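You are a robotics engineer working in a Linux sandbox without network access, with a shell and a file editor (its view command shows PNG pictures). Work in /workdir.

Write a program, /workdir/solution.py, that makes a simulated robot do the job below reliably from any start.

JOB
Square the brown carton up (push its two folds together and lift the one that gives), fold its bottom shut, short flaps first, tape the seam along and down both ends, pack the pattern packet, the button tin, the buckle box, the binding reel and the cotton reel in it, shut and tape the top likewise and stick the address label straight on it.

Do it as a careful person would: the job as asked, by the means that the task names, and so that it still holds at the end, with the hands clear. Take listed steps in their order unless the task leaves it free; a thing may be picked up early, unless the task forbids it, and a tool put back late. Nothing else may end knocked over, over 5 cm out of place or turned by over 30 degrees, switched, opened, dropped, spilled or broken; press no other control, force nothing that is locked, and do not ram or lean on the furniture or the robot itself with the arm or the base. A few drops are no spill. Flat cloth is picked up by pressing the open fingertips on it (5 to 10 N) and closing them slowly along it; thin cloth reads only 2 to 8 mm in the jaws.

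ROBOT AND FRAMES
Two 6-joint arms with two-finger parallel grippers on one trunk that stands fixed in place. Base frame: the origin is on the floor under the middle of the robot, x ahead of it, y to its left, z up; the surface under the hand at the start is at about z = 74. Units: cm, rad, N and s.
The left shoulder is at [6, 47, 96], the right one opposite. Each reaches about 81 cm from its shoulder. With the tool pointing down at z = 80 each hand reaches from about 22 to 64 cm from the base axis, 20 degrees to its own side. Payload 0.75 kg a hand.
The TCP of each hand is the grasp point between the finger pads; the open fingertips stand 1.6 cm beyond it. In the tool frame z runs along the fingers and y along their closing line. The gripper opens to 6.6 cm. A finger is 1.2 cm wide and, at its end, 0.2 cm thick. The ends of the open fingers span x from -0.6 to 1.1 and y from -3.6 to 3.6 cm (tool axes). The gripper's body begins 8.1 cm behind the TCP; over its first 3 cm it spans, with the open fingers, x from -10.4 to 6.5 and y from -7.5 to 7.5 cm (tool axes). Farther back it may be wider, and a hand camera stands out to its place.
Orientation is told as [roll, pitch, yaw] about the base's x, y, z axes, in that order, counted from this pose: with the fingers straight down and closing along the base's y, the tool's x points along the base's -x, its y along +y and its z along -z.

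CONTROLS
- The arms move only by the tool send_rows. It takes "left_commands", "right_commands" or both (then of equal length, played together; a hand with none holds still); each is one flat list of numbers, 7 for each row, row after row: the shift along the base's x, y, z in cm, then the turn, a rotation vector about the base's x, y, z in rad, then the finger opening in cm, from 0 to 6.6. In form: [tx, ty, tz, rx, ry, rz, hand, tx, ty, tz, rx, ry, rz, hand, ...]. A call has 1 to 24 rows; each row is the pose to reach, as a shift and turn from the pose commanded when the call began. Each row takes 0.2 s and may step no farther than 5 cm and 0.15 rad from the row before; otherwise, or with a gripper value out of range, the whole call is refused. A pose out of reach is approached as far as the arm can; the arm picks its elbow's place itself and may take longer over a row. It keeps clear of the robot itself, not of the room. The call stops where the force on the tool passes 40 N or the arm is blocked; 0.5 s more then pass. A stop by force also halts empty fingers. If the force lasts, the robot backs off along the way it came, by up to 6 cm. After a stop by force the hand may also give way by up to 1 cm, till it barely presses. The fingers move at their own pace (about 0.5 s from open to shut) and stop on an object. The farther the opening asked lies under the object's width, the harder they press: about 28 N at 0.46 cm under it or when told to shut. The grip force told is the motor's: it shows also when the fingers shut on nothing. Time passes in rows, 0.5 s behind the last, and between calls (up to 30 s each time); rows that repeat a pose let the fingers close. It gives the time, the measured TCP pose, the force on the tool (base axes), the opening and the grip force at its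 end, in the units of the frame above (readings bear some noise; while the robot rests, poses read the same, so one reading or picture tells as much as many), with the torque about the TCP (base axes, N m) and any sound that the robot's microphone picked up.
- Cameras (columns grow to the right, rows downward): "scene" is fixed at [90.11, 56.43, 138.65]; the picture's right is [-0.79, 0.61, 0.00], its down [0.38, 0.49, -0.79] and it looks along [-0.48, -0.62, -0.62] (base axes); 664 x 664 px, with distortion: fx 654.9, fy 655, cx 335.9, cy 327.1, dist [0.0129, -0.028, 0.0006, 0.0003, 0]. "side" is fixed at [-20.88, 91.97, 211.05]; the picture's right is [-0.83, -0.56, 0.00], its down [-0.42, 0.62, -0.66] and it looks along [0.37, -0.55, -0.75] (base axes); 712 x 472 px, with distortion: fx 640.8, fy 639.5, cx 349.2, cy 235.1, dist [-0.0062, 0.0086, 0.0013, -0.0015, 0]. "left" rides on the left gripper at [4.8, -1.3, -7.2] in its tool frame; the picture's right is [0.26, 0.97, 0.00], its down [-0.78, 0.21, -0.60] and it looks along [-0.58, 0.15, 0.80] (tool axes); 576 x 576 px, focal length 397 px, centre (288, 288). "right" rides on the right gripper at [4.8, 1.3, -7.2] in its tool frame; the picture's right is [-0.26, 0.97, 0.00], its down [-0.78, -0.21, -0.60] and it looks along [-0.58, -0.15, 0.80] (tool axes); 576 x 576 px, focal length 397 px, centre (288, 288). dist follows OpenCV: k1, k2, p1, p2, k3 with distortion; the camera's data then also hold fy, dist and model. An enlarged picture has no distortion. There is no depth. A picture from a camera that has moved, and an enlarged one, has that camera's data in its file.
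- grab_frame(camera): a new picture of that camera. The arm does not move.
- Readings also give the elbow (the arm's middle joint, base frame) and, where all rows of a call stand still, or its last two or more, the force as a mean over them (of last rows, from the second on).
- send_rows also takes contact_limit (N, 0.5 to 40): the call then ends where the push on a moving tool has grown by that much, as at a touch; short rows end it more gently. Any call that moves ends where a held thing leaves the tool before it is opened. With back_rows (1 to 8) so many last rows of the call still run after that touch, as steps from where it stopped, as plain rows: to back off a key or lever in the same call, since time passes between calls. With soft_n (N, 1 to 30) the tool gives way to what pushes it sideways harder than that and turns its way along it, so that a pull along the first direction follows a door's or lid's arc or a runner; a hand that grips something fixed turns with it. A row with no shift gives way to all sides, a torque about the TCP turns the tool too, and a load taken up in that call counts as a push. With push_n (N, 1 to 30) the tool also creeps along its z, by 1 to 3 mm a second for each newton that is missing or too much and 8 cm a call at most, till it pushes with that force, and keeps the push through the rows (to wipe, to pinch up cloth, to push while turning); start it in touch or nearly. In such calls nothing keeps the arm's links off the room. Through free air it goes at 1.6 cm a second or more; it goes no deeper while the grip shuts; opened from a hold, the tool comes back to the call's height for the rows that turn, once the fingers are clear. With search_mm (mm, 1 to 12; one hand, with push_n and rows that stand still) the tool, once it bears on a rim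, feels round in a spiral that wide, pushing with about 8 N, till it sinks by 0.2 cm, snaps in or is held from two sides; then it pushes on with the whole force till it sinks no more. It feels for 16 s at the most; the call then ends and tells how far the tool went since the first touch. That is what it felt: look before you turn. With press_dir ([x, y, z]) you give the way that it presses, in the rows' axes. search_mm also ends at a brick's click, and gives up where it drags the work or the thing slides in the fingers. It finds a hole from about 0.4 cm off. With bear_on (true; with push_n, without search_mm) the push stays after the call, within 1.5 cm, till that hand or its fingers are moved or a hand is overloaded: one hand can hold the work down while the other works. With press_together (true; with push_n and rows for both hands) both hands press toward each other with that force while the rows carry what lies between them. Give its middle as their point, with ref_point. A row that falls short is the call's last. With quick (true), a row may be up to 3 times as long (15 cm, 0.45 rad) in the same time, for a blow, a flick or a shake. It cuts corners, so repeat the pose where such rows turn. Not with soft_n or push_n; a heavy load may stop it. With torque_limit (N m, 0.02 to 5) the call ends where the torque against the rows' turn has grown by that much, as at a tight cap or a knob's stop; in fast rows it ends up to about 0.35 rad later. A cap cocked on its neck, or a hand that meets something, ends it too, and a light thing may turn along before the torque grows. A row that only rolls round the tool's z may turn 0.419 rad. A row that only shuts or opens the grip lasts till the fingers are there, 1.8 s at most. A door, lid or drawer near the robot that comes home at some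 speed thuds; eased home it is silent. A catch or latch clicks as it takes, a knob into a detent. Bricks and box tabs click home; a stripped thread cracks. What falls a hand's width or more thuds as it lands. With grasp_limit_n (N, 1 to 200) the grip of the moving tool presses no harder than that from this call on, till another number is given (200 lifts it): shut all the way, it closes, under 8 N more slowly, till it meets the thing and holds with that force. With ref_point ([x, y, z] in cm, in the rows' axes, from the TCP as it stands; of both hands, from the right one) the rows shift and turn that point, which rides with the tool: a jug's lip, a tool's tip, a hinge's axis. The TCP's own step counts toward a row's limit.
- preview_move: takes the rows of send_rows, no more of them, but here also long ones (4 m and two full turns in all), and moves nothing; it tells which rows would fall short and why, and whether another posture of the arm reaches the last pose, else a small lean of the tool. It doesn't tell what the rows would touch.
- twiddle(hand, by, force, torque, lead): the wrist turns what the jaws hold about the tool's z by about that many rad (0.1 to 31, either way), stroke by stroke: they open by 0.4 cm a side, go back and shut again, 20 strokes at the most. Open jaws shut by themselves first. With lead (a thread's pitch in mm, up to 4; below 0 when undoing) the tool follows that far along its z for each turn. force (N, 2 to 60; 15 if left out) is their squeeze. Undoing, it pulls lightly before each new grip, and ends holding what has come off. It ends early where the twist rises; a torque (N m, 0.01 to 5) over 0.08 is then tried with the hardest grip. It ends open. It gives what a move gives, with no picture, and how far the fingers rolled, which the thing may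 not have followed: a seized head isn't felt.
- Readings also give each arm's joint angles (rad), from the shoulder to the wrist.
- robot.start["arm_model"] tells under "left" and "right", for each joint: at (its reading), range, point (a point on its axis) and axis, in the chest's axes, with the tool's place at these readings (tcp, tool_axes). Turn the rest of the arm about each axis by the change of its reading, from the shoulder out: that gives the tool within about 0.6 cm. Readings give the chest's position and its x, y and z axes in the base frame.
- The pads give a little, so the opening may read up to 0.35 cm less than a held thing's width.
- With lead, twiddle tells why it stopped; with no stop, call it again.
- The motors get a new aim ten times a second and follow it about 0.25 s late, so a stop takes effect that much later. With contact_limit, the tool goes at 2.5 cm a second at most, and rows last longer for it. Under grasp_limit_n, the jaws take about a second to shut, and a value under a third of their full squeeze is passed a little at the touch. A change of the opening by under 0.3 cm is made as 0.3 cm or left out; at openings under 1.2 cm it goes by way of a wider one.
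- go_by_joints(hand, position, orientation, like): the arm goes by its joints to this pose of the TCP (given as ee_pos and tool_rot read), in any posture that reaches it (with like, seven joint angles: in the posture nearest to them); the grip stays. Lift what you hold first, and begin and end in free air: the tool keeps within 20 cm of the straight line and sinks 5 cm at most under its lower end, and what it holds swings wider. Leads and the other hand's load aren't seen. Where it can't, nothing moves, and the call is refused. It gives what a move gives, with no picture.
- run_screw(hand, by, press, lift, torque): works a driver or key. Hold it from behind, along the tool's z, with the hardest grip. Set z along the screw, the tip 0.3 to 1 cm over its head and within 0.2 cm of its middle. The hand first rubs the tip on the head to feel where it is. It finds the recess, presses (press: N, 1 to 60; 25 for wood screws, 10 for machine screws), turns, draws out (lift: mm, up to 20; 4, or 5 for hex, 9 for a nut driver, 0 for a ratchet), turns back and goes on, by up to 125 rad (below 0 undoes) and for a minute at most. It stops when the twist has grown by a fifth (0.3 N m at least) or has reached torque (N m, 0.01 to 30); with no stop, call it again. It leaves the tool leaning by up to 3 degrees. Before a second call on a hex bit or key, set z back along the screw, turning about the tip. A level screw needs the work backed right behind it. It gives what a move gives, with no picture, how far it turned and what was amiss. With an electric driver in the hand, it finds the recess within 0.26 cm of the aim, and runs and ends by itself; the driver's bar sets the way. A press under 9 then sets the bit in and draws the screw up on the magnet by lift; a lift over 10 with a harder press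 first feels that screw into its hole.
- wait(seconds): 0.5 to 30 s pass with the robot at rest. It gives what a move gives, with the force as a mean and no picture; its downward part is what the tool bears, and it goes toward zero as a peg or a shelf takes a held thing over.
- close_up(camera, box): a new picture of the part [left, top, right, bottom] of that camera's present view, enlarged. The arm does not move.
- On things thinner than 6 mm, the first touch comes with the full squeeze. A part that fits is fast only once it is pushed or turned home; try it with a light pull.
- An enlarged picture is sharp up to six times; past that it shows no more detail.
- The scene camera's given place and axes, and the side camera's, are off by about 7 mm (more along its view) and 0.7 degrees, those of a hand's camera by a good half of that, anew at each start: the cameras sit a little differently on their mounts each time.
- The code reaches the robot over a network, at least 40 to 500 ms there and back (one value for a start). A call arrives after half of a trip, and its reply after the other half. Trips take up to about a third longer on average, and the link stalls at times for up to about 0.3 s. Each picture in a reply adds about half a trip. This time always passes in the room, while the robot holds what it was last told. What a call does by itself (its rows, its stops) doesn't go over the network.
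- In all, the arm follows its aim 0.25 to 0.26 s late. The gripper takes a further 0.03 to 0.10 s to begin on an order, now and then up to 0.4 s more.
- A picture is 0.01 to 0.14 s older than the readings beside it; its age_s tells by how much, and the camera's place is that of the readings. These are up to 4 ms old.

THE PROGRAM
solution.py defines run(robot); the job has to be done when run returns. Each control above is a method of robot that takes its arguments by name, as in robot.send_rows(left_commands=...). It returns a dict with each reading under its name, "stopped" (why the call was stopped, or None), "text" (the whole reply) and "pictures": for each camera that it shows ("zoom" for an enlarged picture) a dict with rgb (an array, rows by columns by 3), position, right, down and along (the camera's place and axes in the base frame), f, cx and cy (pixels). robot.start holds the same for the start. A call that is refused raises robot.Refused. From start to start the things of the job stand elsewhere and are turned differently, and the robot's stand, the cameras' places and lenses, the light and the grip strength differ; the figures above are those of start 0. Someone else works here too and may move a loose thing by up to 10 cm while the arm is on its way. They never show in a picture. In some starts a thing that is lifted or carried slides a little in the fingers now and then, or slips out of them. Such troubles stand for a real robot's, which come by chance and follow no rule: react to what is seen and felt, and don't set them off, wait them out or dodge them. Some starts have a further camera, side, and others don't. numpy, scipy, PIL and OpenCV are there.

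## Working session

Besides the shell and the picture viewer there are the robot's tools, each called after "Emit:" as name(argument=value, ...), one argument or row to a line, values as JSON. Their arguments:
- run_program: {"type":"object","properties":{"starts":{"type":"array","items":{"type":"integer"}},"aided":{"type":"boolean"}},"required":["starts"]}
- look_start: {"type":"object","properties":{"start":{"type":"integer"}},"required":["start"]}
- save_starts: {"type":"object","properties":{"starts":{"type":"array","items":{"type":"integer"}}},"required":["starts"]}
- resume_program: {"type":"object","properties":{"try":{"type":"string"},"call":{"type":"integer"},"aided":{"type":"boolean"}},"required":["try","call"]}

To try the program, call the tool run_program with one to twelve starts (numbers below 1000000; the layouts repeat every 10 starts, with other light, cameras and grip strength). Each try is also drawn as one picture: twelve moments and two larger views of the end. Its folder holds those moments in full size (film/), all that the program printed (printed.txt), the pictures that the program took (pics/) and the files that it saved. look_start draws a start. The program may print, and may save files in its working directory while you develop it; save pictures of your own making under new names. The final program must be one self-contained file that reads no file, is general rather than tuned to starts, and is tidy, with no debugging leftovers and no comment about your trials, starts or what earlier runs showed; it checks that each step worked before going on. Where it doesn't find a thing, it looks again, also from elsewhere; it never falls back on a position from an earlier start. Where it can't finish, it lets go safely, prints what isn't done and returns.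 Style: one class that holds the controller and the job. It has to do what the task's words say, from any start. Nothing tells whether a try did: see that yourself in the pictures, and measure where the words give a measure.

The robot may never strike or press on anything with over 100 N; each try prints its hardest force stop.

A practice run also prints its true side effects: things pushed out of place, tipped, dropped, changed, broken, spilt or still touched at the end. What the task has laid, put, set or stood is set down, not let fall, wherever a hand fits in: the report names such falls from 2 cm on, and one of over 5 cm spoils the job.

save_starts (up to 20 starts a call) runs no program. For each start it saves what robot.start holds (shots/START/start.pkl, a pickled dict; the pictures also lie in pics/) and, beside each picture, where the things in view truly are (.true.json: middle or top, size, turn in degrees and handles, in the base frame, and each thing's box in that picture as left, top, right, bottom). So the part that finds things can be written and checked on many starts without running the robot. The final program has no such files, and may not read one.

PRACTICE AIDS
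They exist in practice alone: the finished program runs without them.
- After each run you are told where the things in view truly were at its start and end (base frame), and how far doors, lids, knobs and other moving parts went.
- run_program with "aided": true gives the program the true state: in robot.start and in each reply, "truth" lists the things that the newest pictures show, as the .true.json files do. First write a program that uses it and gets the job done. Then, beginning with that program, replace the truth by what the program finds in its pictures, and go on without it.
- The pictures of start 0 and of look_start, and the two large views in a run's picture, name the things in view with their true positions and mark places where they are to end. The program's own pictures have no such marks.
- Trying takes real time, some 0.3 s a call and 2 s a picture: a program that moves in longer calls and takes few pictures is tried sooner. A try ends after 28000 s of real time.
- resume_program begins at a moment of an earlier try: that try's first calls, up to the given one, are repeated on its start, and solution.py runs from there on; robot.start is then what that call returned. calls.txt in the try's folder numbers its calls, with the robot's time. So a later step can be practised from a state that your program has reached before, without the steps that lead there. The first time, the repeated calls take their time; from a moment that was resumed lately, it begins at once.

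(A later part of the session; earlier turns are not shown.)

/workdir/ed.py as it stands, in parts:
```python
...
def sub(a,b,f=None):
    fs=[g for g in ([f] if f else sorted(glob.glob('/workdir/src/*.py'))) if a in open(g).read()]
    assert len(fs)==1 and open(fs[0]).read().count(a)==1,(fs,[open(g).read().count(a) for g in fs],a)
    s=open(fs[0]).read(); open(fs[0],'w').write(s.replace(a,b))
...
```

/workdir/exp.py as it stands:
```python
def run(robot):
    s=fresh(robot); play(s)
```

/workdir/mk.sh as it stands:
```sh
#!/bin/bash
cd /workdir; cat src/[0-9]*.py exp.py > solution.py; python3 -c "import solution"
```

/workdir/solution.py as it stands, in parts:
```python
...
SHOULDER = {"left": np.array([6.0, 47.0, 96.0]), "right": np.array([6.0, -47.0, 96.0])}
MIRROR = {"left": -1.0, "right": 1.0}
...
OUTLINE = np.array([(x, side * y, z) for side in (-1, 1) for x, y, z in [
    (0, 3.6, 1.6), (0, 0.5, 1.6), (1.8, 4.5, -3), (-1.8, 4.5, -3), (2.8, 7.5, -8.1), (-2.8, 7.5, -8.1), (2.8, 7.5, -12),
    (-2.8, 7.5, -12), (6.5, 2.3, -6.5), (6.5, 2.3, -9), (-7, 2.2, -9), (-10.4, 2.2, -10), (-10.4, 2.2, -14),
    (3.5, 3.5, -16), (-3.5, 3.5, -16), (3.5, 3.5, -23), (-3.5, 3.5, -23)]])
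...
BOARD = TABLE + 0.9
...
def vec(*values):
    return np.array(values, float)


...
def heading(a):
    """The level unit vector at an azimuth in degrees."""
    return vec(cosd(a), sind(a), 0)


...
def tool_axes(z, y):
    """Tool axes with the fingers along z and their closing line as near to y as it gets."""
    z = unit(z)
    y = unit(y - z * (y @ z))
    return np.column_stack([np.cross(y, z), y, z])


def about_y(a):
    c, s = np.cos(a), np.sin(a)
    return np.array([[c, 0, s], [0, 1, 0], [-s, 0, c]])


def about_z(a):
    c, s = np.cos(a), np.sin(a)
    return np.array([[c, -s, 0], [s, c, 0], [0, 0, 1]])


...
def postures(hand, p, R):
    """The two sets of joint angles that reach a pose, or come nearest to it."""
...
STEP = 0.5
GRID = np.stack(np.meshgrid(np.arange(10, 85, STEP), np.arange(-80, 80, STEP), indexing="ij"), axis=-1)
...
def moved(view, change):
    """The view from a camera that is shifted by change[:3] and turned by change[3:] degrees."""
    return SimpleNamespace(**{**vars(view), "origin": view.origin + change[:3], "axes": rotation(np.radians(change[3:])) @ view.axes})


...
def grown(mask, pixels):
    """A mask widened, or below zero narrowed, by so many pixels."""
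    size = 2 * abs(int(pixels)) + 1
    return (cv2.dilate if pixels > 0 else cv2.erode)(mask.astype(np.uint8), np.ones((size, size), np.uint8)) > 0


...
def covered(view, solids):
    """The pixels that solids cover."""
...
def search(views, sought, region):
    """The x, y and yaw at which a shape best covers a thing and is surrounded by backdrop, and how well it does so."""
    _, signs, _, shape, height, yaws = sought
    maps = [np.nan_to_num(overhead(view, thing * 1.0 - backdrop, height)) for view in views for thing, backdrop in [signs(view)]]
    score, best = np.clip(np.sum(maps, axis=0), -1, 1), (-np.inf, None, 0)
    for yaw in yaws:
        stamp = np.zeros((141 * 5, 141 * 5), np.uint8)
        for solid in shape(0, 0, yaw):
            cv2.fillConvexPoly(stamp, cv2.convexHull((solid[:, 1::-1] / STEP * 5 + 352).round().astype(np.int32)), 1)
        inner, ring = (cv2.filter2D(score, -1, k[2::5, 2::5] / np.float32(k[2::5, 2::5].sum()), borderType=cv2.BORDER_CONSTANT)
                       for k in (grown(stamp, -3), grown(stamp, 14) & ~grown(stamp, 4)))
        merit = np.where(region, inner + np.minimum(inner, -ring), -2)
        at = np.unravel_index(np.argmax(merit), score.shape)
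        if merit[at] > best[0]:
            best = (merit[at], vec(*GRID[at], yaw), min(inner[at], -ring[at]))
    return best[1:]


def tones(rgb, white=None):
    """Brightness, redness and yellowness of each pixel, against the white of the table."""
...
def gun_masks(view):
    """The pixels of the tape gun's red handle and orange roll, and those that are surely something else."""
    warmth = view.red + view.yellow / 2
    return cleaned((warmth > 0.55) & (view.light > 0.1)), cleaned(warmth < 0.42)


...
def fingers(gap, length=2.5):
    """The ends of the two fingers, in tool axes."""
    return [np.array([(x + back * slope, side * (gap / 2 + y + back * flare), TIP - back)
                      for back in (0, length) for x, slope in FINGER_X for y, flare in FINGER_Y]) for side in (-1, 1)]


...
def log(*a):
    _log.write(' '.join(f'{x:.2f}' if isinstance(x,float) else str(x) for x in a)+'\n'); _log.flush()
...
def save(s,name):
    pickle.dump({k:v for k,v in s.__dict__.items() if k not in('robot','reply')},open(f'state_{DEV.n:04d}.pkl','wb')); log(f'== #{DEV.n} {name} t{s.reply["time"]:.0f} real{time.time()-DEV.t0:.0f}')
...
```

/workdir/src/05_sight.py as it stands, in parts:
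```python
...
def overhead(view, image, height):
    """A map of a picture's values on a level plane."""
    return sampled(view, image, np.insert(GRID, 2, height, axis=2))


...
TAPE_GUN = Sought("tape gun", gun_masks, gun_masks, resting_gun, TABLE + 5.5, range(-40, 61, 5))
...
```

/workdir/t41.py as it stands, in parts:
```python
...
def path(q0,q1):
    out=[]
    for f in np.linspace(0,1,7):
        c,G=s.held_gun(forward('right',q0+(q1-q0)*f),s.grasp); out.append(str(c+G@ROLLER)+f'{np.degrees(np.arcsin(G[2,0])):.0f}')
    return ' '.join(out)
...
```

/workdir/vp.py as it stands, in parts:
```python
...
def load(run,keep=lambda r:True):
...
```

```bash
cd /workdir && cat src/70_pack.py src/80_label.py src/90_dev.py; cat t66.py
```

```text
    # ---------------------------------------------------------------- packing

    def spread(self):
        """Bend both long flaps outward, so that a hand gets in between them."""
        def push(angle, clear=0.0, force=0.0, rise=0.0):
            hands = []
            for hand in HANDS:
                out, own = np.cross(along, UP) * MIRROR[hand], -along * MIRROR[hand]
                R = tool_axes(-UP * cosd(28) - own * sind(28), np.cross(own, UP))
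                hands.append(self.on_flap(rim + out * WIDE / 2 + own / 2 + UP * rise, -out, angle, R, 5.3, clear, force=force))
            return hands

        rim, along = self.rim, self.along
        left, right = push(0, 1.8, 0, 5)
        self.swing(left=(left[0] + UP * 2 + along * 4, left[1], 0), right=(right[0] + UP * 2 - along * 4, right[1], 0))
        self.both([(left, right), push(0, 1.8)])
        self.both([push(a, 0, np.interp(a, [0, 15, 90], [0, 5, 10])) for a in (0, 10, 20, 30, 38, 45)], 1.2)
        self.both([push(35), push(20), push(5, 1), push(5, 1, 0, 6)], 2)
        self.move(**{h: self.shifted(h, UP * 4 - along * MIRROR[h] * 10) for h in HANDS})
        self.place(rim, azimuth(along), self.shear, [-SPLAY, 0] * 2)
        self.note("spread", rim)

    def put_in(self, name):
        """Take one of the goods from above and set it down at its place in the carton; False if it doesn't get there."""
        def putting():
            """The thing's place in the carton, the fingertips' place from there, and the tool's axes."""
            R = tool_axes(-UP * cosd(good.lean) - self.along * sind(good.lean), np.cross(self.along, UP))
            return (vec(*self.rim[:2], TABLE + 2 * CARD + good.level) + self.along * good.place,
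                    self.along * good.grip + UP * max(1.5, good.size[2] - 0.8) + R[:, 2] * 0.7, R)

        def taking(x, y, yaw, support=BOARD, free=np.full(GRID.shape[:2], 9.0)):
            """Of the ways to grip the thing, the one that is easy to reach and keeps the hand clear.

            The hand leans out for a thing far off, and away from the carton for one close to that."""
            def option(T, aside):
                tips, R = vec(x, y, support) + T @ hold, T @ R_put
                lean = np.clip(2.8 * (stretch("left", *at_tip(tips, R)) - 56), 0, 15)
                p, R = at_tip(tips, turn(np.cross(UP, self.along), aside) @ turn(np.cross(tips - SHOULDER["left"], UP), lean) @ R)
                q, between = postures("left", p, R)[0], mapped(free, p + np.outer((-1, 1), R @ vec(0, 3.6, 0))).min()
                close = sum(cost for margin, cost in ((4, 2), (2.5, 5), (1.5, 12)) if self.headroom("left", p, R, margin, 0))
                awkward = np.abs(q - easy).sum() + 3 * max(stretch("left", p, R) - 55, 0) + 20 * max(0.45 - q[4], 0.2 - room(q), 0)
                return close + awkward + 5 * max(1.8 - between, 0) + aside * (0.6 + lean), p, R

            yaws = np.arange(0, 360, 15) if good.mark else (yaw, yaw + 180)
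            options = [option(turn(UP, a - azimuth(self.along)), aside) for a in yaws for aside in (0, 5, 10)]
            return min(options, key=lambda option: option[0])[1:]

        def approach(x, y, yaw):
            R = taking(x, y, yaw)[1]
            self.swing(left=(vec(x, y, sought.height) - R @ vec(-2, 0, 11), R, OPEN))

        def held():
            return -0.7 < self.reply["left_finger_gap"] - good.size[1] < 0.3

        good = GOODS[name]
        sought = Sought(name, *map(colour_masks, good.colours), good_shape(good), BOARD + good.size[2], [0] if good.mark else range(0, 180, 10))
        self.sight(hands=["right"])
        spot, hold, R_put = putting()
        easy = postures("left", *at_tip(spot + hold, R_put))[0]
        around, reach = (np.mean(self.picked, axis=0), 27) if self.picked else (vec(48, 38, TABLE), 35)
        place = self.close_in(sought, "left", self.find(sought, "left", around, reach), approach)
        view = self.view("left")
        others = overhead(view, np.any([colour_masks(colour)(view)[0] for colour in ("pale", "yellow", "green", "blue")], axis=0), BOARD + 2.2) > 0.5
        free = distances(others & (np.linalg.norm(GRID - place[:2], axis=2) > good.size[0] / 2 + 0.8)) * STEP
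        p, R = taken = taking(*place[:3], BOARD if place[3] > BOARD - 0.5 else TABLE, free)
        self.note(f"fingers free {mapped(free, p + np.outer((-1, 1), R @ vec(0, 3.6, 0)))}")
        if self.swing(left=(p + UP * 8, R)) and self.move(2.5, left=(p + UP * 3, R)) and np.linalg.norm(self.lag("left")) < 1.6:
            self.settle("left", within=0.15)
            if self.still_there(sought, "left", place) and self.move(1.0, left=(p, R)) and self.lag("left")[2] > -0.7:
                self.grip("left", 0)
        if held():
            self.picked.append(vec(*place[:2], TABLE))
        self.note(f"{name} gap {self.reply['left_finger_gap']} {self.reply['left_finger_force']}", p, 14, ["left"])
        rise = UP * (HIGH + FLAP + 2 - good.level)
        p, R = at_tip(spot + hold, R_put)
        self.load["left"] = [(block(spot + UP * good.size[2] / 2, turn(UP, azimuth(self.along)), good.size) - p) @ R]
        over = held() and self.move(2, left=(taken[0] + UP * 8, taken[1])) and self.swing(left=(p + rise, R))
        if over and self.follow(1.5, left=[(p + UP * 6, R), (p + UP * 3, R)]):
            self.settle("left")
            self.move(0.7, left=(p - UP * 0.1, R))
        self.note(f"put gap {self.reply['left_finger_gap']}", spot + UP * 10, 18, ["left"])
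        down = over and held() and np.linalg.norm(self.pose("left")[0] - p) < 1.5
        if over and not down and self.move(2, left=(p + rise, R)) and held():
            self.swing(left=(taken[0] + UP * 8, taken[1]))
            self.move(1.0, left=taken)
        self.grip("left", min(good.size[1] + 1.4, OPEN) if down else OPEN)
        del self.load["left"]
        self.move(2, left=self.shifted("left", rise if down else UP * 6))
        return down

    def pack(self):
        self.spread()
        for name in GOODS:
            for _ in range(8):
                self.park(*HANDS)
                if self.put_in(name):
                    break
            else:
                raise RuntimeError(f"the {name} does not get into the carton")
        self.park(*HANDS)

    def shut_top(self):
        self.sight([-SPLAY, 0] * 2, hands=HANDS)
        for _ in range(3):
            self.fold_shorts()
            self.park(*HANDS)
            self.sight([-SPLAY, 66] * 2, hands=HANDS)
            if self.flaps[1::2].min() > 35:
                break
        else:
            raise RuntimeError("the short flaps do not stay folded")
        self.anchor("right")
        self.draw_round(vec(39, -5, 0), 146)
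        self.sight([-SPLAY, 66] * 2, hands=["left"])
        self.fold_long(SPLAY)

    # ---------------------------------------------------------------- labelling

    @staticmethod
    def by_label(centre, way, rise=0.0, back=0.0, gap=None):
        """The right hand's pose, a little askew, with the near end of a label between its fingers; `way` runs along the label."""
        R = tool_axes(way * cosd(25) - UP * sind(25), UP) @ turn(vec(0, 1, 0), 15)
        return (*at_tip(centre - way * (3.9 + back) + UP * (0.4 + rise), R), gap)

    def take_label(self):
        """Pinch the end of the label that stands out from the feeder, and peel the label off."""
        def approach(x, y, yaw):
            pose = self.by_label(vec(x, y, FEEDER), heading(yaw), 8, 4, 4.5)
            if self.planned["right"][4] > 0:
                self.park("right")
                self.rewind("right", *pose[:2], 1)
            self.move(right=pose)

        place = self.find(ADDRESS_LABEL, "right", vec(*self.gun[:2], FEEDER), 25)
        for deeper in (0, 0.5, 0.9):
            place = self.close_in(ADDRESS_LABEL, "right", place, approach, self.fixed)
            centre, way = vec(*place[:2], place[3]), heading(place[2])
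            self.move(2, right=self.by_label(centre, way, 0, 4))
            self.settle("right")
            self.move(1, right=self.by_label(centre, way, 0, -deeper))
            self.grip("right", 0)
            self.note("shut", centre, 9, ["right"])
            self.follow(0.8, right=[self.by_label(centre, way, rise, -deeper) for rise in (1.1, 3.6)])
            self.move(2, right=self.by_label(centre, way, 12))
            view, far_half = self.view("right"), centre + way * np.linspace(1, 4.5, 8)[:, None, None] + np.outer(range(-2, 3), np.cross(UP, way))
            self.kept("lifted", [view], f"white {np.nan_to_num(sampled(view, ADDRESS_LABEL.masks(view)[0], far_half)).mean():.2f}")
            if np.nan_to_num(sampled(view, ADDRESS_LABEL.masks(view)[0], far_half)).mean() < 0.7:
                return
        raise RuntimeError("the label does not come off the feeder")

    def label(self):
        """Lay the label on the top beside the seam, hold it down while the right hand lets go of it, and press it on."""
        def site(*hands):
            self.sight([90] * 4, hands=hands)
            side = np.cross(UP, self.along)
            return self.rim + UP * 0.25 + side * 3.2, -self.along, side

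        def over(a, b, height=1.5, force=0.0):
            """The left hand's fingertips over a spot of the label."""
            R = self.leaning(-heading(90), 35) @ turn(UP, 45)
            return (*at_tip(centre + way * a + side * b + UP * height, R), 0, -UP * force)

        def dab(a, b):
            return [over(a, b), over(a, b, 0.1, 8), over(a, b, 0.1, 8), over(a, b)]

        def lies_straight():
            self.swing(left=(*forward("left", self.outlooks("left", centre)[0]), OPEN))
            views = [self.view("left")]
            self.park("left")
            views += [self.view(camera, centre, 14) for camera in self.fixed]
            x, against, length = match(views, stuck_masks, label_shape, [[*centre[:2], azimuth(way), centre[2]]], [2, 2, 10, 0.3], (1.2, 4))
            return against < 0.25 and length > 15 and np.linalg.norm(x[:2] - centre[:2]) < 3 and abs(x[2] - azimuth(way)) < 6

        self.take_label()
        lifted = self.aim["right"]
        for again in (False, True):
            if again:
                self.grip("right", 0)
                self.rewind("right", *lifted, 1)
            centre, way, side = site("left")
            aside = over(0, -11, 8)
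            self.swing(left=aside[:3])
            self.follow(3, right=[self.by_label(centre + side * 6 + way * 8, way, 12), self.by_label(centre, way, 9)])
            self.settle("right")
            self.follow(1.0, right=[self.by_label(centre, way, rise) for rise in (3.6, 1.6, 0.7)])
            self.move(left=over(4.2, -2, 3.5))
            self.follow(1.0, left=dab(4.2, -2) + dab(1.8, -2)[:-1])
            self.note("laid", centre, 12)
            self.follow(1.0, right=[self.by_label(centre, way, rise, back, 1.5) for rise, back in ((1.3, 0), (1.6, 1.5), (1.9, 4.5))])
            self.note("backed", centre, 12)
            self.move(2, right=self.by_label(centre, way, 10, 6.5))
            self.note("off", centre, 12)
            self.follow(3, left=[over(1.8, -2, 3), aside])
            self.move(right=self.shifted("right", vec(5, -22, 4)))
            self.park(*HANDS)
            centre, way, side = site(*HANDS)
            self.swing(left=over(4.2, 2, 4)[:3])
            for a, b in ((4.2, 2), (1.4, 2), (-1.4, 2), (-4.2, 2), (-4.2, -2), (-1.4, -2)):
                self.follow(1.0, left=dab(a, b))
            self.note("dabbed", centre, 14, ["left"])
            if lies_straight():
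                return
        raise RuntimeError("the label is not seen lying straight on the top")


# ======== development aids
import pickle, glob, copy, os, time, traceback
DRY=False; SHOTS=True
np.set_printoptions(precision=1,suppress=True,linewidth=250)
_log=open('log.txt','w'); DEV=SimpleNamespace(s=None,n=0,truth={},fits=0,t0=time.time(),pics={},last={})
def log(*a):
    _log.write(' '.join(f'{x:.2f}' if isinstance(x,float) else str(x) for x in a)+'\n'); _log.flush()
class Spy:
    def __init__(s,robot): s.robot=robot; s.start=robot.start; s.Refused=robot.Refused; DEV.truth={t['name']:t for t in robot.start.get('truth',[])}
    def __getattr__(s,name):
        def call(**k):
            DEV.n+=1; r=getattr(s.robot,name)(**k)
            if name not in('grab_frame','close_up'): DEV.truth={}
            DEV.truth.update({t['name']:t for t in r.get('truth',[])})
            for t in r.get('truth',[]):
                if 'centre' in t and DEV.s and (t['name']=='brown carton' or not t['name'].startswith('brown')):
                    c=vec(*t['centre']); was,n=DEV.last.get(t['name'],(c,0)); DEV.last[t['name']]=(c,DEV.n)
                    near=min(np.linalg.norm(vec(*r.get(h+'_ee_pos',DEV.s.reply[h+'_ee_pos']))-c) for h in HANDS)
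                    if np.linalg.norm(c-was)>1 and DEV.n-n<=1 and near>(19 if 'carton' in t['name'] else 11 if 'gun' in t['name'] else 5.5) or np.linalg.norm(c-was)>0.7 and any(w in t['name'] for w in('board','feeder','card','leaf')): log(f"  MOVED #{DEV.n}",t['name'],was,c,f'near{near:.0f}')
            odd=[k[:60]+':'+str(v)[:50] for k,v in r.items() if ('reach' in k or 'heard' in k or 'clear' in k or 'short' in k) and v and 'chest' not in k and 'rip' not in str(v)]
            if r.get('stopped') or odd: log(f'  !! #{DEV.n}',where(),(r['stopped'] or '')[:90],*odd)
            return r
        return call
def where():
    import sys; f=sys._getframe(2)
    while f.f_code.co_name in('call','send','drive','follow','move','swing','settle','grip','both','land','bear','rewind','park'): f=f.f_back
    return f'{f.f_code.co_name}:{f.f_lineno}'
def _short(n): return n.replace('brown carton','').replace(' flap','').replace('bottom','B').replace('top','T').replace(' ','')
def angles():
    T={_short(n):t for n,t in DEV.truth.items() if n.startswith('brown')}; out=''
    for n in ('rightwall','leftwall','backwall'):
        if n in T: out+=f"th={T[n]['now'] if n!='backwall' else 180-T[n]['now']:.0f}"; break
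    for e in 'BT':
        L=[f"{n[0]}{T[n+e]['now']:.0f}" for n in ('front','back','left','right') if n+e in T and abs(T[n+e]['now'])>=1.5]
        if L: out+=' '+e+'['+' '.join(L)+']'
    b=box_truth()
    if b: out+=f' C{b[0]} y{azimuth(b[1])%180:.0f}'+(f' TILT{np.degrees(np.arccos(abs(b[2][2]))):.0f}' if 0.05<abs(b[2][2])<0.9986 else '')
    return out
def shot(s,P,half=24,cam='scene'):
    lens=s.lens[cam]; r=min(half*lens.f/np.linalg.norm(P-lens.origin),min(lens.size)/2-1); m=np.clip(project(lens,P),r,vec(*lens.size)-r)
    s.robot.close_up(camera=cam,box=[int(b) for b in (*(m-r),*(m+r))])
def note(s,tag,P=None,half=24,hands=HANDS):
    if DRY: return
    if P is None: return log(f'#{DEV.n}',tag)
    if SHOTS: shot(s,vec(P[0],P[1],max(P[2],82)),half)
    o=f"#{DEV.n} {tag}"
    for h in hands: o+=f" {h[0]}e{s.pose(h)[0]-s.aim[h][0]}F{np.round(s.reply[h+'_wrist_force']).astype(int)}"
    log(o,angles())
Packer.note=note
def rolled(s,top,way,miss,off):
    if DRY: miss[:]=0; off[:]=0; return
    if SHOTS>1: shot(s,top,22)
    r=s.roller(s.pose('right'))-top; log(f"#{DEV.n} roller",vec(r@way,r@np.cross(way,UP),r[2]),'miss',vec(miss@way,miss@np.cross(way,UP),miss[2]),'F',np.round(s.reply['right_wrist_force']).astype(int),str(s.reply.get('heard',''))[:60],true_roller(s))
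def true_roller(s):
    if 'red tape gun' not in DEV.truth or not box_truth():
        if 'truth' not in s.reply: return ''
        shot(s,s.rim+UP*6,30)
    g,b=DEV.truth.get('red tape gun'),box_truth()
    if not g or not b: return ''
    c=vec(*g['centre']); G=s.held_gun(s.pose('right'),s.grasp)[1]; d=unit(vec(*g['handles'][0])-c); e=G@unit(vec(-9.33,-1.73,0))
    T=rotation(np.cross(e,d))@G; w=b[1]*np.sign(b[1]@s.along); r=c+T@ROLLER-b[0]-UP*(HIGH/2+0.25)
    return f"TRUE{vec(r@w,r@np.cross(w,UP),r[2])} swing{np.degrees(np.cross(e,d))@G} lean{np.degrees(np.arctan2(-T[:,0]@w,-T[2,0])):.0f} cant{np.degrees(T[2,2]):.0f},{np.degrees(T[:,2]@w):.0f}"
Packer.rolled=rolled
def box_truth():
    """centre, a (toward the carton's left wall), t (toward its top), theta"""
    for n in ('left','right','back'):
        w=DEV.truth.get('brown carton %s wall'%n)
        if not w: continue
        c=vec(*w['centre']); k=unit(vec(*w['axis'])); d=unit(vec(*w['pivot'])-c); th=w['now']
        if n=='left': t=-k; d=turn(t,-1.3)@d; a=turn(t,th-180)@d; return c-a*11.18,a,t,th
        if n=='right': t=-k; d=turn(t,-1.3)@-d; a=turn(t,th-180)@d; return c+a*11.18,a,t,th
        t=-k; th=180-th; a=turn(t,-0.9)@-d; return c-turn(t,180-th)@a*7.68,a,t,th
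_seen=Packer.seen
def seen(s,camera,picture):
    v=_seen(s,camera,picture); v.camera=camera; v.rgb=picture['rgb']; v.call=DEV.n
    if 'dist' in picture:
        K=[np.array([[v.f,0,v.centre[0]],[0,fy,v.centre[1]],[0,0,1]]) for fy in (picture['fy'],v.f)]; v.rgb=cv2.undistort(v.rgb,K[0],vec(*picture['dist']),None,K[1])
    return v
Packer.seen=seen
def overlay(views,solids,masks=None):
    ims=[]
    for v in views:
        im=v.rgb.copy()
        for so in solids: cv2.polylines(im,[cv2.convexHull((np.clip(project(v,so),-1e4,1e4)*8-4).round().astype(np.int32))],True,(255,0,255),1,cv2.LINE_AA,3)
        ims.append(cv2.resize(im,None,fx=480/len(im),fy=480/len(im),interpolation=cv2.INTER_AREA))
    cv2.imwrite(f'fit_{DEV.n:04d}.jpg',np.hstack(ims)[...,::-1])
def keep(tag,views,**more):
    with open('views.pkl','ab') as f: pickle.dump(dict(n=DEV.n,tag=tag,truth=DEV.truth,views=[{k:(cv2.imencode('.jpg',x,[1,96])[1] if k=='rgb' else x) for k,x in vars(v).items() if k not in('light','red','yellow','samples')}|{'hidden':np.packbits(np.isnan(v.light))} for v in views],white=dict(DEV.s.white),**more),f)
def kept(s,tag,views,text=''):
    if not DRY: keep(tag,views,rim=s.rim,along=s.along,pose={h:s.pose(h) for h in HANDS}); log(f'#{DEV.n}',tag,text)
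Packer.kept=kept
_match=match
def match(views,masks,shape,guesses,spread,margin):
    x,against,length=_match(views,masks,shape,guesses,spread,margin); err=''
    overlay(views,shape(*x)); keep(shape.__name__,views,x=x,guesses=guesses,spread=spread,margin=margin,rim=DEV.s.rim)
    b=box_truth()
    if masks is card_masks and b:
        c,a,t,th=b; c0=np.mean(shape(*x)[::3],axis=(0,1)); th=180-th if t[2]<-0.7 else th
        err=f'err{vec(*(c0-c),(x[2]-azimuth(a)+90)%180-90,(x[3] if len(x)>3 else 2)-th)} '+angles()
    if masks is not card_masks:
        c=np.mean(shape(*x)[0],axis=0); t=min((t for t in DEV.truth.values() if 'centre' in t and not t['name'].startswith('brown') and ('gun' in t['name'])==(masks is gun_masks)),key=lambda t:np.linalg.norm(c-t['centre']),default=None)
        if t and masks is gun_masks:
            c,G=(vec(*x[:2],x[3]),turn(UP,x[2])) if len(x)==4 else DEV.s.held_gun(DEV.s.pose('right'),x); err=f"gun err{(c-t['centre'])@G} tilt {np.degrees(np.arccos(np.clip(G[2,2],-1,1))):.0f}/{t['tilt']} yaw {t['yaw']}"
        elif t: err=f"{t['name']} err{c-t['centre']} yaw {t['yaw']}"
    log(f'#{DEV.n} fit',x,f'v{len(views)} {against:.2f} L{length:.0f}',err); return x,against,length
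def save(s,name):
    pickle.dump({k:v for k,v in s.__dict__.items() if k not in('robot','reply')},open(f'state_{DEV.n:04d}.pkl','wb')); log(f'== #{DEV.n} {name} t{s.reply["time"]:.0f} real{time.time()-DEV.t0:.0f}')
def fresh(robot):
    DEV.s=Packer(Spy(robot)); return DEV.s
def resumed(robot,run,call):
    s=DEV.s=Packer.__new__(Packer); s.__dict__.update(pickle.load(open(f'/workdir/runs/{run}/state_{call:04d}.pkl','rb'))); s.robot=Spy(robot); s.reply=robot.start; DEV.n=call
    if DRY: robot.take(s); s.reply=robot.r
    return s
def play(s,first=0,last=None):
    for name,step in s.steps()[first:last]:
        if not DRY: save(s,name)
        try: step()
        except Exception as why: log('TROUBLE',name,repr(why)[:200],[f'{f.name}:{f.lineno}' for f in traceback.extract_tb(why.__traceback__)][1:]); s.let_go(); return False
    if not DRY: save(s,'end')
    return True
def onto(view, pixels, height):
    """Where the rays through pixels meet a level plane."""
    rays = np.insert((np.asarray(pixels, float) - view.centre) / view.f, 2, 1, axis=-1) @ view.axes.T
    return view.origin + rays * (height - view.origin[2]) / rays[..., 2:]


from vp import *
import re,sys,os; sys.path.insert(0,'/tmp'); import oldsol as o
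from solution import vec,GRID,BOARD
def fixed_views(run,n,st):
    d=f'runs/{run}'; calls=[l.split() for l in open(d+'/calls.txt') if l[0].isdigit()]; shots=[int(c[0]) for c in calls if c[3] in('close_up','grab_frame')]
    files=sorted((f for f in glob.glob(d+'/pics/*.png') if '/000_' not in f),key=lambda f:int(os.path.basename(f).split('_')[0])); V=[]
    for k in range(n-len(st['fixed'])+1,n+1):
        f=files[shots.index(k)]; j=json.load(open(f[:-3]+'json')); cam=st['fixed'][len(V)]
        v=N(origin=vec(*j['position']),axes=np.transpose([j['right'],j['down'],j['along']]),f=j['f'],centre=vec(j['cx'],j['cy']),rgb=np.array(Image.open(f).convert('RGB')))
        v.light,v.red,v.yellow,_=m.tones(v.rgb,st['white'][cam]); V.append(m.moved(v,st['mount'][cam]))
    return V
if __name__=='__main__':
  for d in sorted(glob.glob('runs/06[789]_*')+glob.glob('runs/070_*')):
    run=d[5:]; L=open(d+'/log.txt').read(); g=re.search(r'#(\d+) search cotton reel \[([^\]]*)\] ([-.\d]+)',L)
    if not g: continue
    st=pickle.load(open(sorted(glob.glob(d+'/state_*'))[-1],'rb')); V=fixed_views(run,int(g[1]),st); good=m.GOODS['cotton reel']
    S=int(run.split('start')[1])%10; T=[t for f in glob.glob(f'shots/{S}/pics/*.true.json') for t in json.load(open(f))['things'] if t['name']=='cotton reel'][0]
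    region=np.linalg.norm(GRID-(48,38),axis=2)<35; out=''
    for mk in (o.colour_masks('white'),m.colour_masks('white on red')):
        p,sh=m.search(V,m.Sought('r',mk,None,m.good_shape(good),BOARD+5,[0]),region); out+=f"  {np.linalg.norm(p[:2]-T['centre'][:2]):.1f}/{sh:.2f}"
    print(run[:3],run[-3:],len(V),out,end=' |')
```

```bash
cd /workdir && cat vp.py | head -30; cat > t71.py <<'E'
from vp import *
import re,sys,os,cv2
from solution import vec,GRID,BOARD
def fixed_views(run,n,st):
    d=f'runs/{run}'; calls=[l.split() for l in open(d+'/calls.txt') if l[0].isdigit()]; shots=[int(c[0]) for c in calls if c[3] in('close_up','grab_frame')]
    files=sorted((f for f in glob.glob(d+'/pics/*.png') if '/000_' not in f),key=lambda f:int(os.path.basename(f).split('_')[0])); V=[]
    for k in range(n-len(st['fixed'])+1,n+1):
        f=files[shots.index(k)]; j=json.load(open(f[:-3]+'json')); cam=st['fixed'][len(V)]
        v=N(origin=vec(*j['position']),axes=np.transpose([j['right'],j['down'],j['along']]),f=j['f'],centre=vec(j['cx'],j['cy']),rgb=np.array(Image.open(f).convert('RGB')))
        v.light,v.red,v.yellow,_=m.tones(v.rgb,st['white'][cam]); V.append(m.moved(v,st['mount'][cam]))
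    return V
if __name__=='__main__':
    run=sys.argv[1]; d='runs/'+run
    L=open(d+'/log.txt').read(); g=re.search(r'#(\d+) search tape gun',L)
    st=pickle.load(open(sorted(glob.glob(d+'/state_*'))[1],'rb')); V=fixed_views(run,int(g[1]),st)
    rows=[]
    for v in V:
        t,b=m.gun_masks(v); w=v.red+v.yellow/2
        a=v.rgb.copy(); k=np.zeros_like(a); k[t]=(255,0,0); k[b]=(60,60,60)
        h=cv2.applyColorMap(np.clip(w*200,0,255).astype(np.uint8),cv2.COLORMAP_JET)[...,::-1]
        rows.append(np.hstack([cv2.resize(x,(500,500)) for x in (a,k,h)]))
    Image.fromarray(np.vstack(rows)).save('v/m.png')
E
export PYTHONPATH=/workdir:$PYTHONPATH; python3 t71.py 072_start193
```

```text
import solution as m, numpy as np, pickle, cv2, glob, json
from types import SimpleNamespace as N
from PIL import Image
np.set_printoptions(precision=1,suppress=True,linewidth=200)
def load(run,keep=lambda r:True):
    d=f'runs/{run}'; f=open(d+'/views.pkl','rb'); out=[]
    while True:
        try: r=pickle.load(f)
        except EOFError: return out
        if not keep(r): continue
        V=[]
        for v in r['views']:
            v=N(**v); v.rgb=cv2.imdecode(v.rgb,1)
            cam=getattr(v,'camera',None) or min((c for c in('scene','side') if c in r['white']),key=lambda c:np.linalg.norm(v.origin-json.load(open(f'{d}/pics/000_{c}.json'))['position'])) if not hasattr(v,'joints') else getattr(v,'camera',None)
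            w=r['white'][cam] if hasattr(v,'camera') else m.tones(np.array(Image.open(f'{d}/pics/000_{cam}.png').convert('RGB')))[3] if cam else None
            v.light,v.red,v.yellow,_=m.tones(v.rgb,w); h=np.unpackbits(v.hidden)[:v.light.size].reshape(v.light.shape)>0
            v.light[h]=v.red[h]=v.yellow[h]=np.nan; V.append(v)
        r['views']=V; r['run']=run; out.append(r)
def paint(v,masks,solids=()):
    t,b=masks(v); im=v.rgb.astype(float); im[t]=im[t]*0.5+(0,127,0); im[b]=im[b]*0.5+(0,0,127); im=im.astype(np.uint8).copy()
    for so in solids: cv2.polylines(im,[cv2.convexHull((np.clip(m.project(v,so),-1e4,1e4)*8-4).round().astype(np.int32))],True,(255,0,255),1,cv2.LINE_AA,3)
    return im
def sheet(ims,cols,size,fn='v/m.png'):
    T=[]
    for im in ims:
        k=size/max(im.shape[:2]); t=np.zeros((size,size,3),np.uint8); s=cv2.resize(im,None,fx=k,fy=k,interpolation=cv2.INTER_AREA)[:size,:size]; t[:s.shape[0],:s.shape[1]]=s; T.append(t)
    T+=[T[0]*0]*(-len(T)%cols); cv2.imwrite(fn,np.vstack([np.hstack(T[i:i+cols]) for i in range(0,len(T),cols)])[...,::-1])
```

View /workdir/v/m.png

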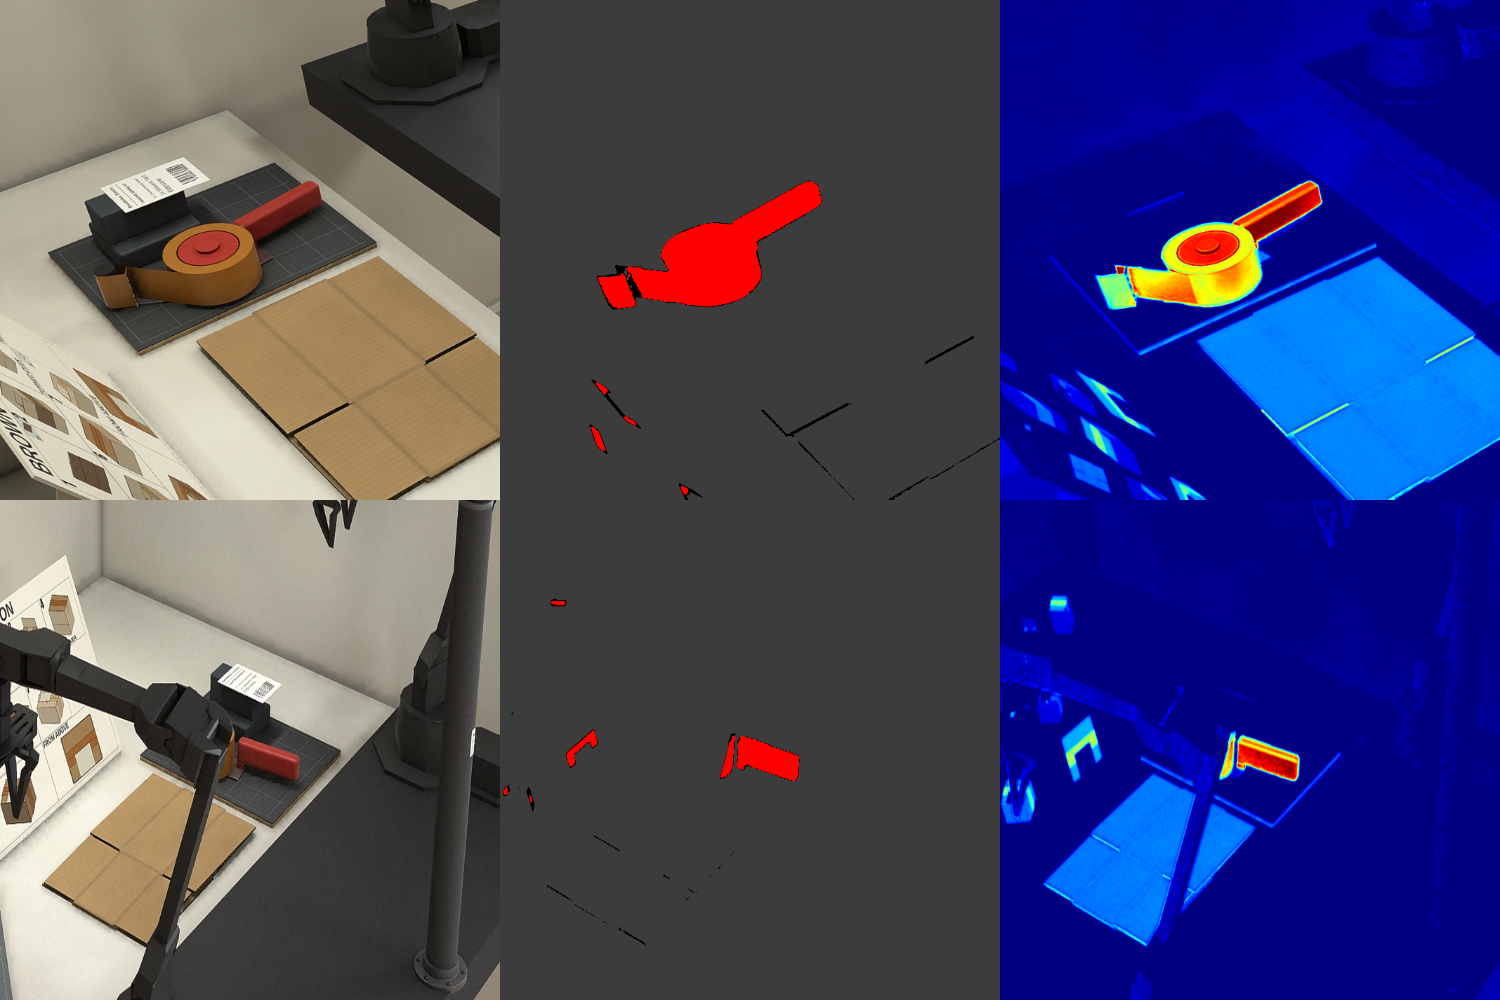

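```bash
cd /workdir && export PYTHONPATH=/workdir:$PYTHONPATH; grep -n -E "^#(3[0-9]|4[0-9]) |gun" runs/072_start193/log.txt | head -40; cat > t72.py <<'E'
from t71 import *
run=sys.argv[1]; d='runs/'+run
L=open(d+'/log.txt').read(); g=re.search(r'#(\d+) search tape gun',L)
st=pickle.load(open(sorted(glob.glob(d+'/state_*'))[1],'rb')); V=fixed_views(run,int(g[1]),st)
print(st['fixed'],st['mount'])
region=np.linalg.norm(GRID-(42,-36),axis=2)<35
for W in (V,V[:1],V[1:]): print(m.search(W,m.TAPE_GUN,region))
maps=[np.nan_to_num(m.overhead(v,t*1.0-b,m.TAPE_GUN.height)) for v in V for t,b in [m.gun_masks(v)]]
Image.fromarray(((np.vstack(maps+[np.clip(sum(maps),-1,1)])+1)*127).astype(np.uint8)).resize((960,1350),0).save('v/m.png')
E
python3 t72.py 072_start193
```

```text
3:#39 calibrated [43.3  3.  89.4] 0.023 [ 0.4 -0.4  0.2  1.  -1.7  2. ] [ 0.8 -0.5  0.9 -3.8 -0.9 -0.8] [0.1 0.1]
5:#41 search tape gun [ 49.  -25.5 -40. ] 0.53
6:#43 fit [43.3  3.  89.5] v2 0.00 L95 
7:#43 gaps [43.3  3.  89.5] 7.4 -> [42.5  4.6 87.1] 0.0 gun [ 49.  -25.5 -40. ]
9:#50 gaps [42.6  4.7 87.2] 0.0 -> [42.6  4.7 87.2] 0.0 gun [ 49.  -25.5 -40. ]
50:  !! #160 take_gun:1278 stopped in row 5 (right hand): the force on the tool passed its limit at 60 N (the reading
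52:  !! #164 take_gun:1281 stopped in row 5 (right hand): the force on the tool passed its limit at 51 N (the reading
53:#165 gun gap 0.0 q [ 0.9  0.5  1.6 -0.8  1.4 -0.8]
54:  !! #167 take_gun:1289 stopped in row 3 (right hand): the force on the tool passed its limit at 45 N (the reading
55:#172 fit [ 46.2 -29.6 -62.2  77.9] v3 0.04 L46 gun err[-2.7  2.9  0.1] tilt 0/0 yaw 7.0
56:  !! #173 take_gun:1278 stopped in row 4 (right hand): the force on the tool passed its limit at 56 N (the reading
57:#176 fit [ 46.3 -29.4 -62.8  77.9] v3 0.04 L47 gun err[-2.8  3.   0.1] tilt 0/0 yaw 7.0
58:  !! #177 take_gun:1281 stopped in row 6 (right hand): the force on the tool passed its limit at 50 N (the reading
59:#178 gun gap 0.0 q [ 0.9  0.6  1.6 -0.9  1.3 -0.7]
60:#185 fit [ 46.3 -29.6 -62.2  77.9] v3 0.03 L43 gun err[-2.7  2.9  0.1] tilt 0/0 yaw 7.0
61:#189 fit [ 46.2 -29.5 -61.6  78. ] v3 0.06 L28 gun err[-2.8  2.9  0.2] tilt 0/0 yaw 7.0
62:#191 gun gap 0.0 q [ 0.8  0.7  1.7 -0.8  1.2 -0.7]
63:#197 fit [ 46.2 -29.6 -61.2  77.9] v3 0.03 L43 gun err[-2.6  2.9  0.1] tilt 0/0 yaw 7.0
64:#201 fit [ 46.1 -29.6 -59.7  78. ] v3 0.06 L27 gun err[-2.6  2.9  0.2] tilt 0/0 yaw 7.0
65:#203 gun gap 0.0 q [ 0.9  0.7  1.7 -0.8  1.2 -0.7]
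66:TROUBLE tape the bottom RuntimeError("the tape gun's handle is not caught") ['tape:1426', 'take_gun:1291']
['scene', 'side'] {'scene': array([ 1.1, -0.4,  0.6, -0. , -0.2, -0.8]), 'right': array([-0.1,  0.1,  0.4, -0.1,  0.3, -0.1]), 'left': array([ 0.3,  0. , -0.6, -0.1,  0. ,  0.1]), 'side': array([-0. ,  1.7,  0.4, -0.4, -0.5, -0.6])}
(array([ 35. , -34.5,  15. ]), np.float32(0.34916842))
(array([ 44., -34.,   5.]), np.float32(0.20730554))
(array([ 34.5, -32.5, -15. ]), np.float32(0.53345346))
```

View /workdir/v/m.png

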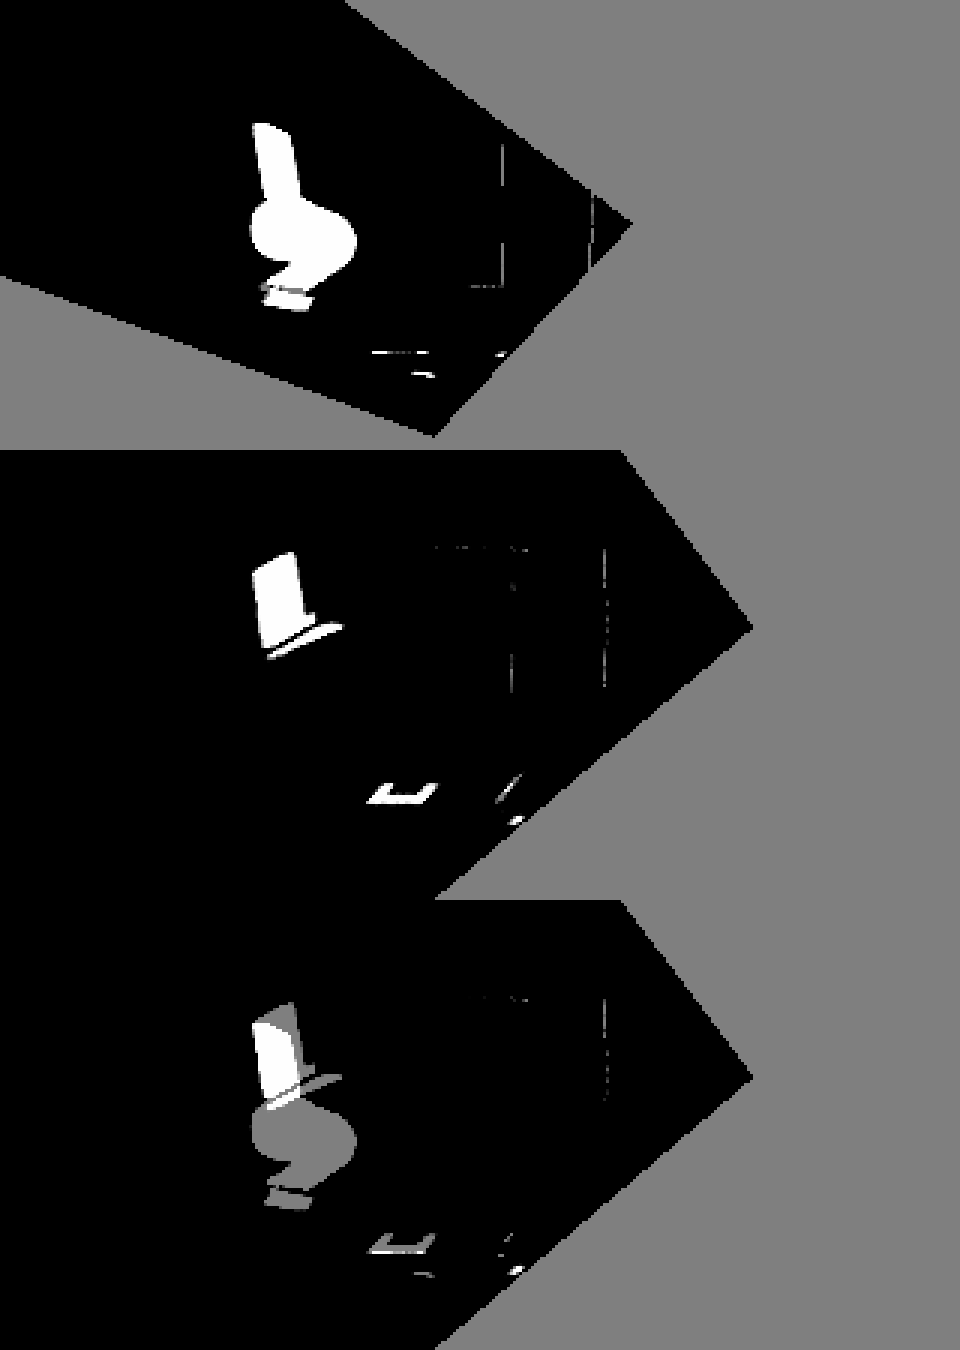

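```bash
cd /workdir && export PYTHONPATH=/workdir:$PYTHONPATH; cp solution.py /tmp/oldsol.py; cat ed.py; cat > /tmp/e.py <<'E'
from ed import *
sub('''        stamp = np.zeros((141 * 5, 141 * 5), np.uint8)
        for solid in shape(0, 0, yaw):
            cv2.fillConvexPoly(stamp, cv2.convexHull((solid[:, 1::-1] / STEP * 5 + 352).round().astype(np.int32)), 1)
        inner, ring = (cv2.filter2D(score, -1, k[2::5, 2::5] / np.float32(k[2::5, 2::5].sum()), borderType=cv2.BORDER_CONSTANT)
                       for k in (grown(stamp, -3), grown(stamp, 14) & ~grown(stamp, 4)))
        merit''','''        stamps = [cv2.fillConvexPoly(np.zeros((141 * 5, 141 * 5), np.uint8), cv2.convexHull((solid[:, 1::-1] / STEP * 5 + 352).round().astype(np.int32)), 1)
                  for solid in shape(0, 0, yaw)]
        whole = np.any(stamps, axis=0)
        inner, ring = average(*(grown(stamp, -3) for stamp in stamps)), average(grown(whole, 14) & ~grown(whole, 4))
        merit''')
sub('''    _, signs, _, shape, height, yaws = sought
''','''    def average(*stamps):
        """The mean score under some stamps, each of which counts the same, wherever on the table they are put."""
        kernel = np.mean([stamp[2::5, 2::5] / stamp[2::5, 2::5].sum() for stamp in stamps], axis=0)
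        return cv2.filter2D(score, -1, kernel.astype(np.float32), borderType=cv2.BORDER_CONSTANT)

    _, signs, _, shape, height, yaws = sought
''')
E
python3 /tmp/e.py && ./mk.sh && cat > t73.py <<'E'
from t71 import *
sys.path.insert(0,'/tmp'); import oldsol as o, time
def hide(V,st):
    for v in V:
        solids=[]
        for hand in m.HANDS:
            p,R=vec(32,-m.MIRROR[hand]*52,108),m.tool_axes(-m.UP,m.heading(90)); q=m.postures(hand,p,R)[0]
            el=m.SHOULDER[hand]+(m.about_z(m.MIRROR[hand]*q[0])@m.about_y(q[1]+m.ELBOW_OFFSET))[:,2]*m.UPPER_ARM
            body=[part.reshape(-1,3) for part in np.split(m.OUTLINE.reshape(2,-1,3),[4,8,13],axis=1)[1:]]
            solids+=[p+part@R.T for part in body+m.fingers(6.6,7)]
            solids.append(np.vstack([j+m.CUBE*4.5 for j in (p-R[:,2]*m.HAND,el)]))
        h=m.grown(m.covered(v,solids),4); v.light[h]=v.red[h]=v.yellow[h]=np.nan
if __name__=='__main__':
  for d in sorted(glob.glob('runs/06[6789]_*')+glob.glob('runs/07*')):
    run=d[5:]
    try: L=open(d+'/log.txt').read()
    except: continue
    g=re.search(r'#(\d+) search tape gun \[([^\]]*)\] ([-.\d]+)',L)
    if not g: continue
    st=pickle.load(open(sorted(glob.glob(d+'/state_*'))[1],'rb')); V=fixed_views(run,int(g[1]),st); hide(V,st)
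    S=int(run.split('start')[1])%10; T=[t for f in glob.glob(f'shots/{S}/pics/*.true.json') for t in json.load(open(f))['things'] if 'gun' in t['name']][0]
    region=np.linalg.norm(GRID-(42,-36),axis=2)<35; out=''
    for M in (o,m):
        p,sh=M.search(V,M.TAPE_GUN,region); out+=f" {np.linalg.norm(p[:2]-T['centre'][:2]):.1f},{p[2]-T['yaw']:.0f}/{sh:.2f}"
    print(run[:3],run[-3:],len(V),out,end=' |')
E
time python3 t73.py
```

```text
import glob
def sub(a,b,f=None):
    fs=[g for g in ([f] if f else sorted(glob.glob('/workdir/src/*.py'))) if a in open(g).read()]
    assert len(fs)==1 and open(fs[0]).read().count(a)==1,(fs,[open(g).read().count(a) for g in fs],a)
    s=open(fs[0]).read(); open(fs[0],'w').write(s.replace(a,b))
def redo(name,text,f=None):
    """replace a whole method or function"""
    import re
    for g in ([f] if f else sorted(glob.glob('/workdir/src/[0-8]*.py'))):
        s=open(g).read(); m=re.search(r'^(    @staticmethod\n)?( *)def %s\(.*\n((\2 .*)?\n)*'%name,s,re.M) if name else None
        if m and len(m.group(2))<=4:
            old=m.group(0); tail=old[len(old.rstrip('\n')):]
            open(g,'w').write(s[:m.start()]+(text.strip('\n')+tail if text.strip() else '')+s[m.end():]); return
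    raise KeyError(name)Traceback (most recent call last):
  File "/workdir/t73.py", line 21, in <module>
    S=int(run.split('start')[1])%10; T=[t for f in glob.glob(f'shots/{S}/pics/*.true.json') for t in json.load(open(f))['things'] if 'gun' in t['name']][0]
                                       ~~~~~~~~~~~~~~~~~~~~~~~~~~~~~~~~~~~~~~~~~~~~~~~~~~~~~~~~~~~~~~~~~~~~~~~~~~~~~~~~~~~~~~~~~~~~~~~~~~~~~~~~~~~~~~~~~^^^
IndexError: list index out of range

real	0m0.504s
user	0m0.653s
sys	0m0.048s
```

```bash
cd /workdir && export PYTHONPATH=/workdir:$PYTHONPATH; ls shots; python3 - <<'E'
import json,glob
for S in range(10):
    print(S,[(t['name'],t['centre'],t['yaw']) for f in glob.glob(f'shots/{S}/pics/*.true.json') for t in json.load(open(f))['things'] if 'gun' in t['name']][:1])
E
ls runs/072_start193; grep -n -i "gun" runs/072_start193/*.txt | grep -v log.txt | head
```

```text
0
1
103
113
13
15
19
2
23
25
29
3
33
35
39
4
43
45
5
53
55
6
63
65
7
73
8
83
9
93
0 []
1 []
2 []
3 []
4 []
5 []
6 []
7 []
8 []
9 []
calls.txt
film
film.png
fit_0043.jpg
fit_0050.jpg
fit_0053.jpg
fit_0069.jpg
fit_0080.jpg
fit_0085.jpg
fit_0098.jpg
fit_0102.jpg
fit_0107.jpg
fit_0120.jpg
fit_0125.jpg
fit_0133.jpg
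fit_0150.jpg
fit_0154.jpg
fit_0159.jpg
fit_0163.jpg
fit_0172.jpg
fit_0176.jpg
fit_0185.jpg
fit_0189.jpg
fit_0197.jpg
fit_0201.jpg
log.txt
pics
printed.txt
solution.py
state_0000.pkl
state_0039.pkl
state_0080.pkl
state_0150.pkl
views.pkl
```

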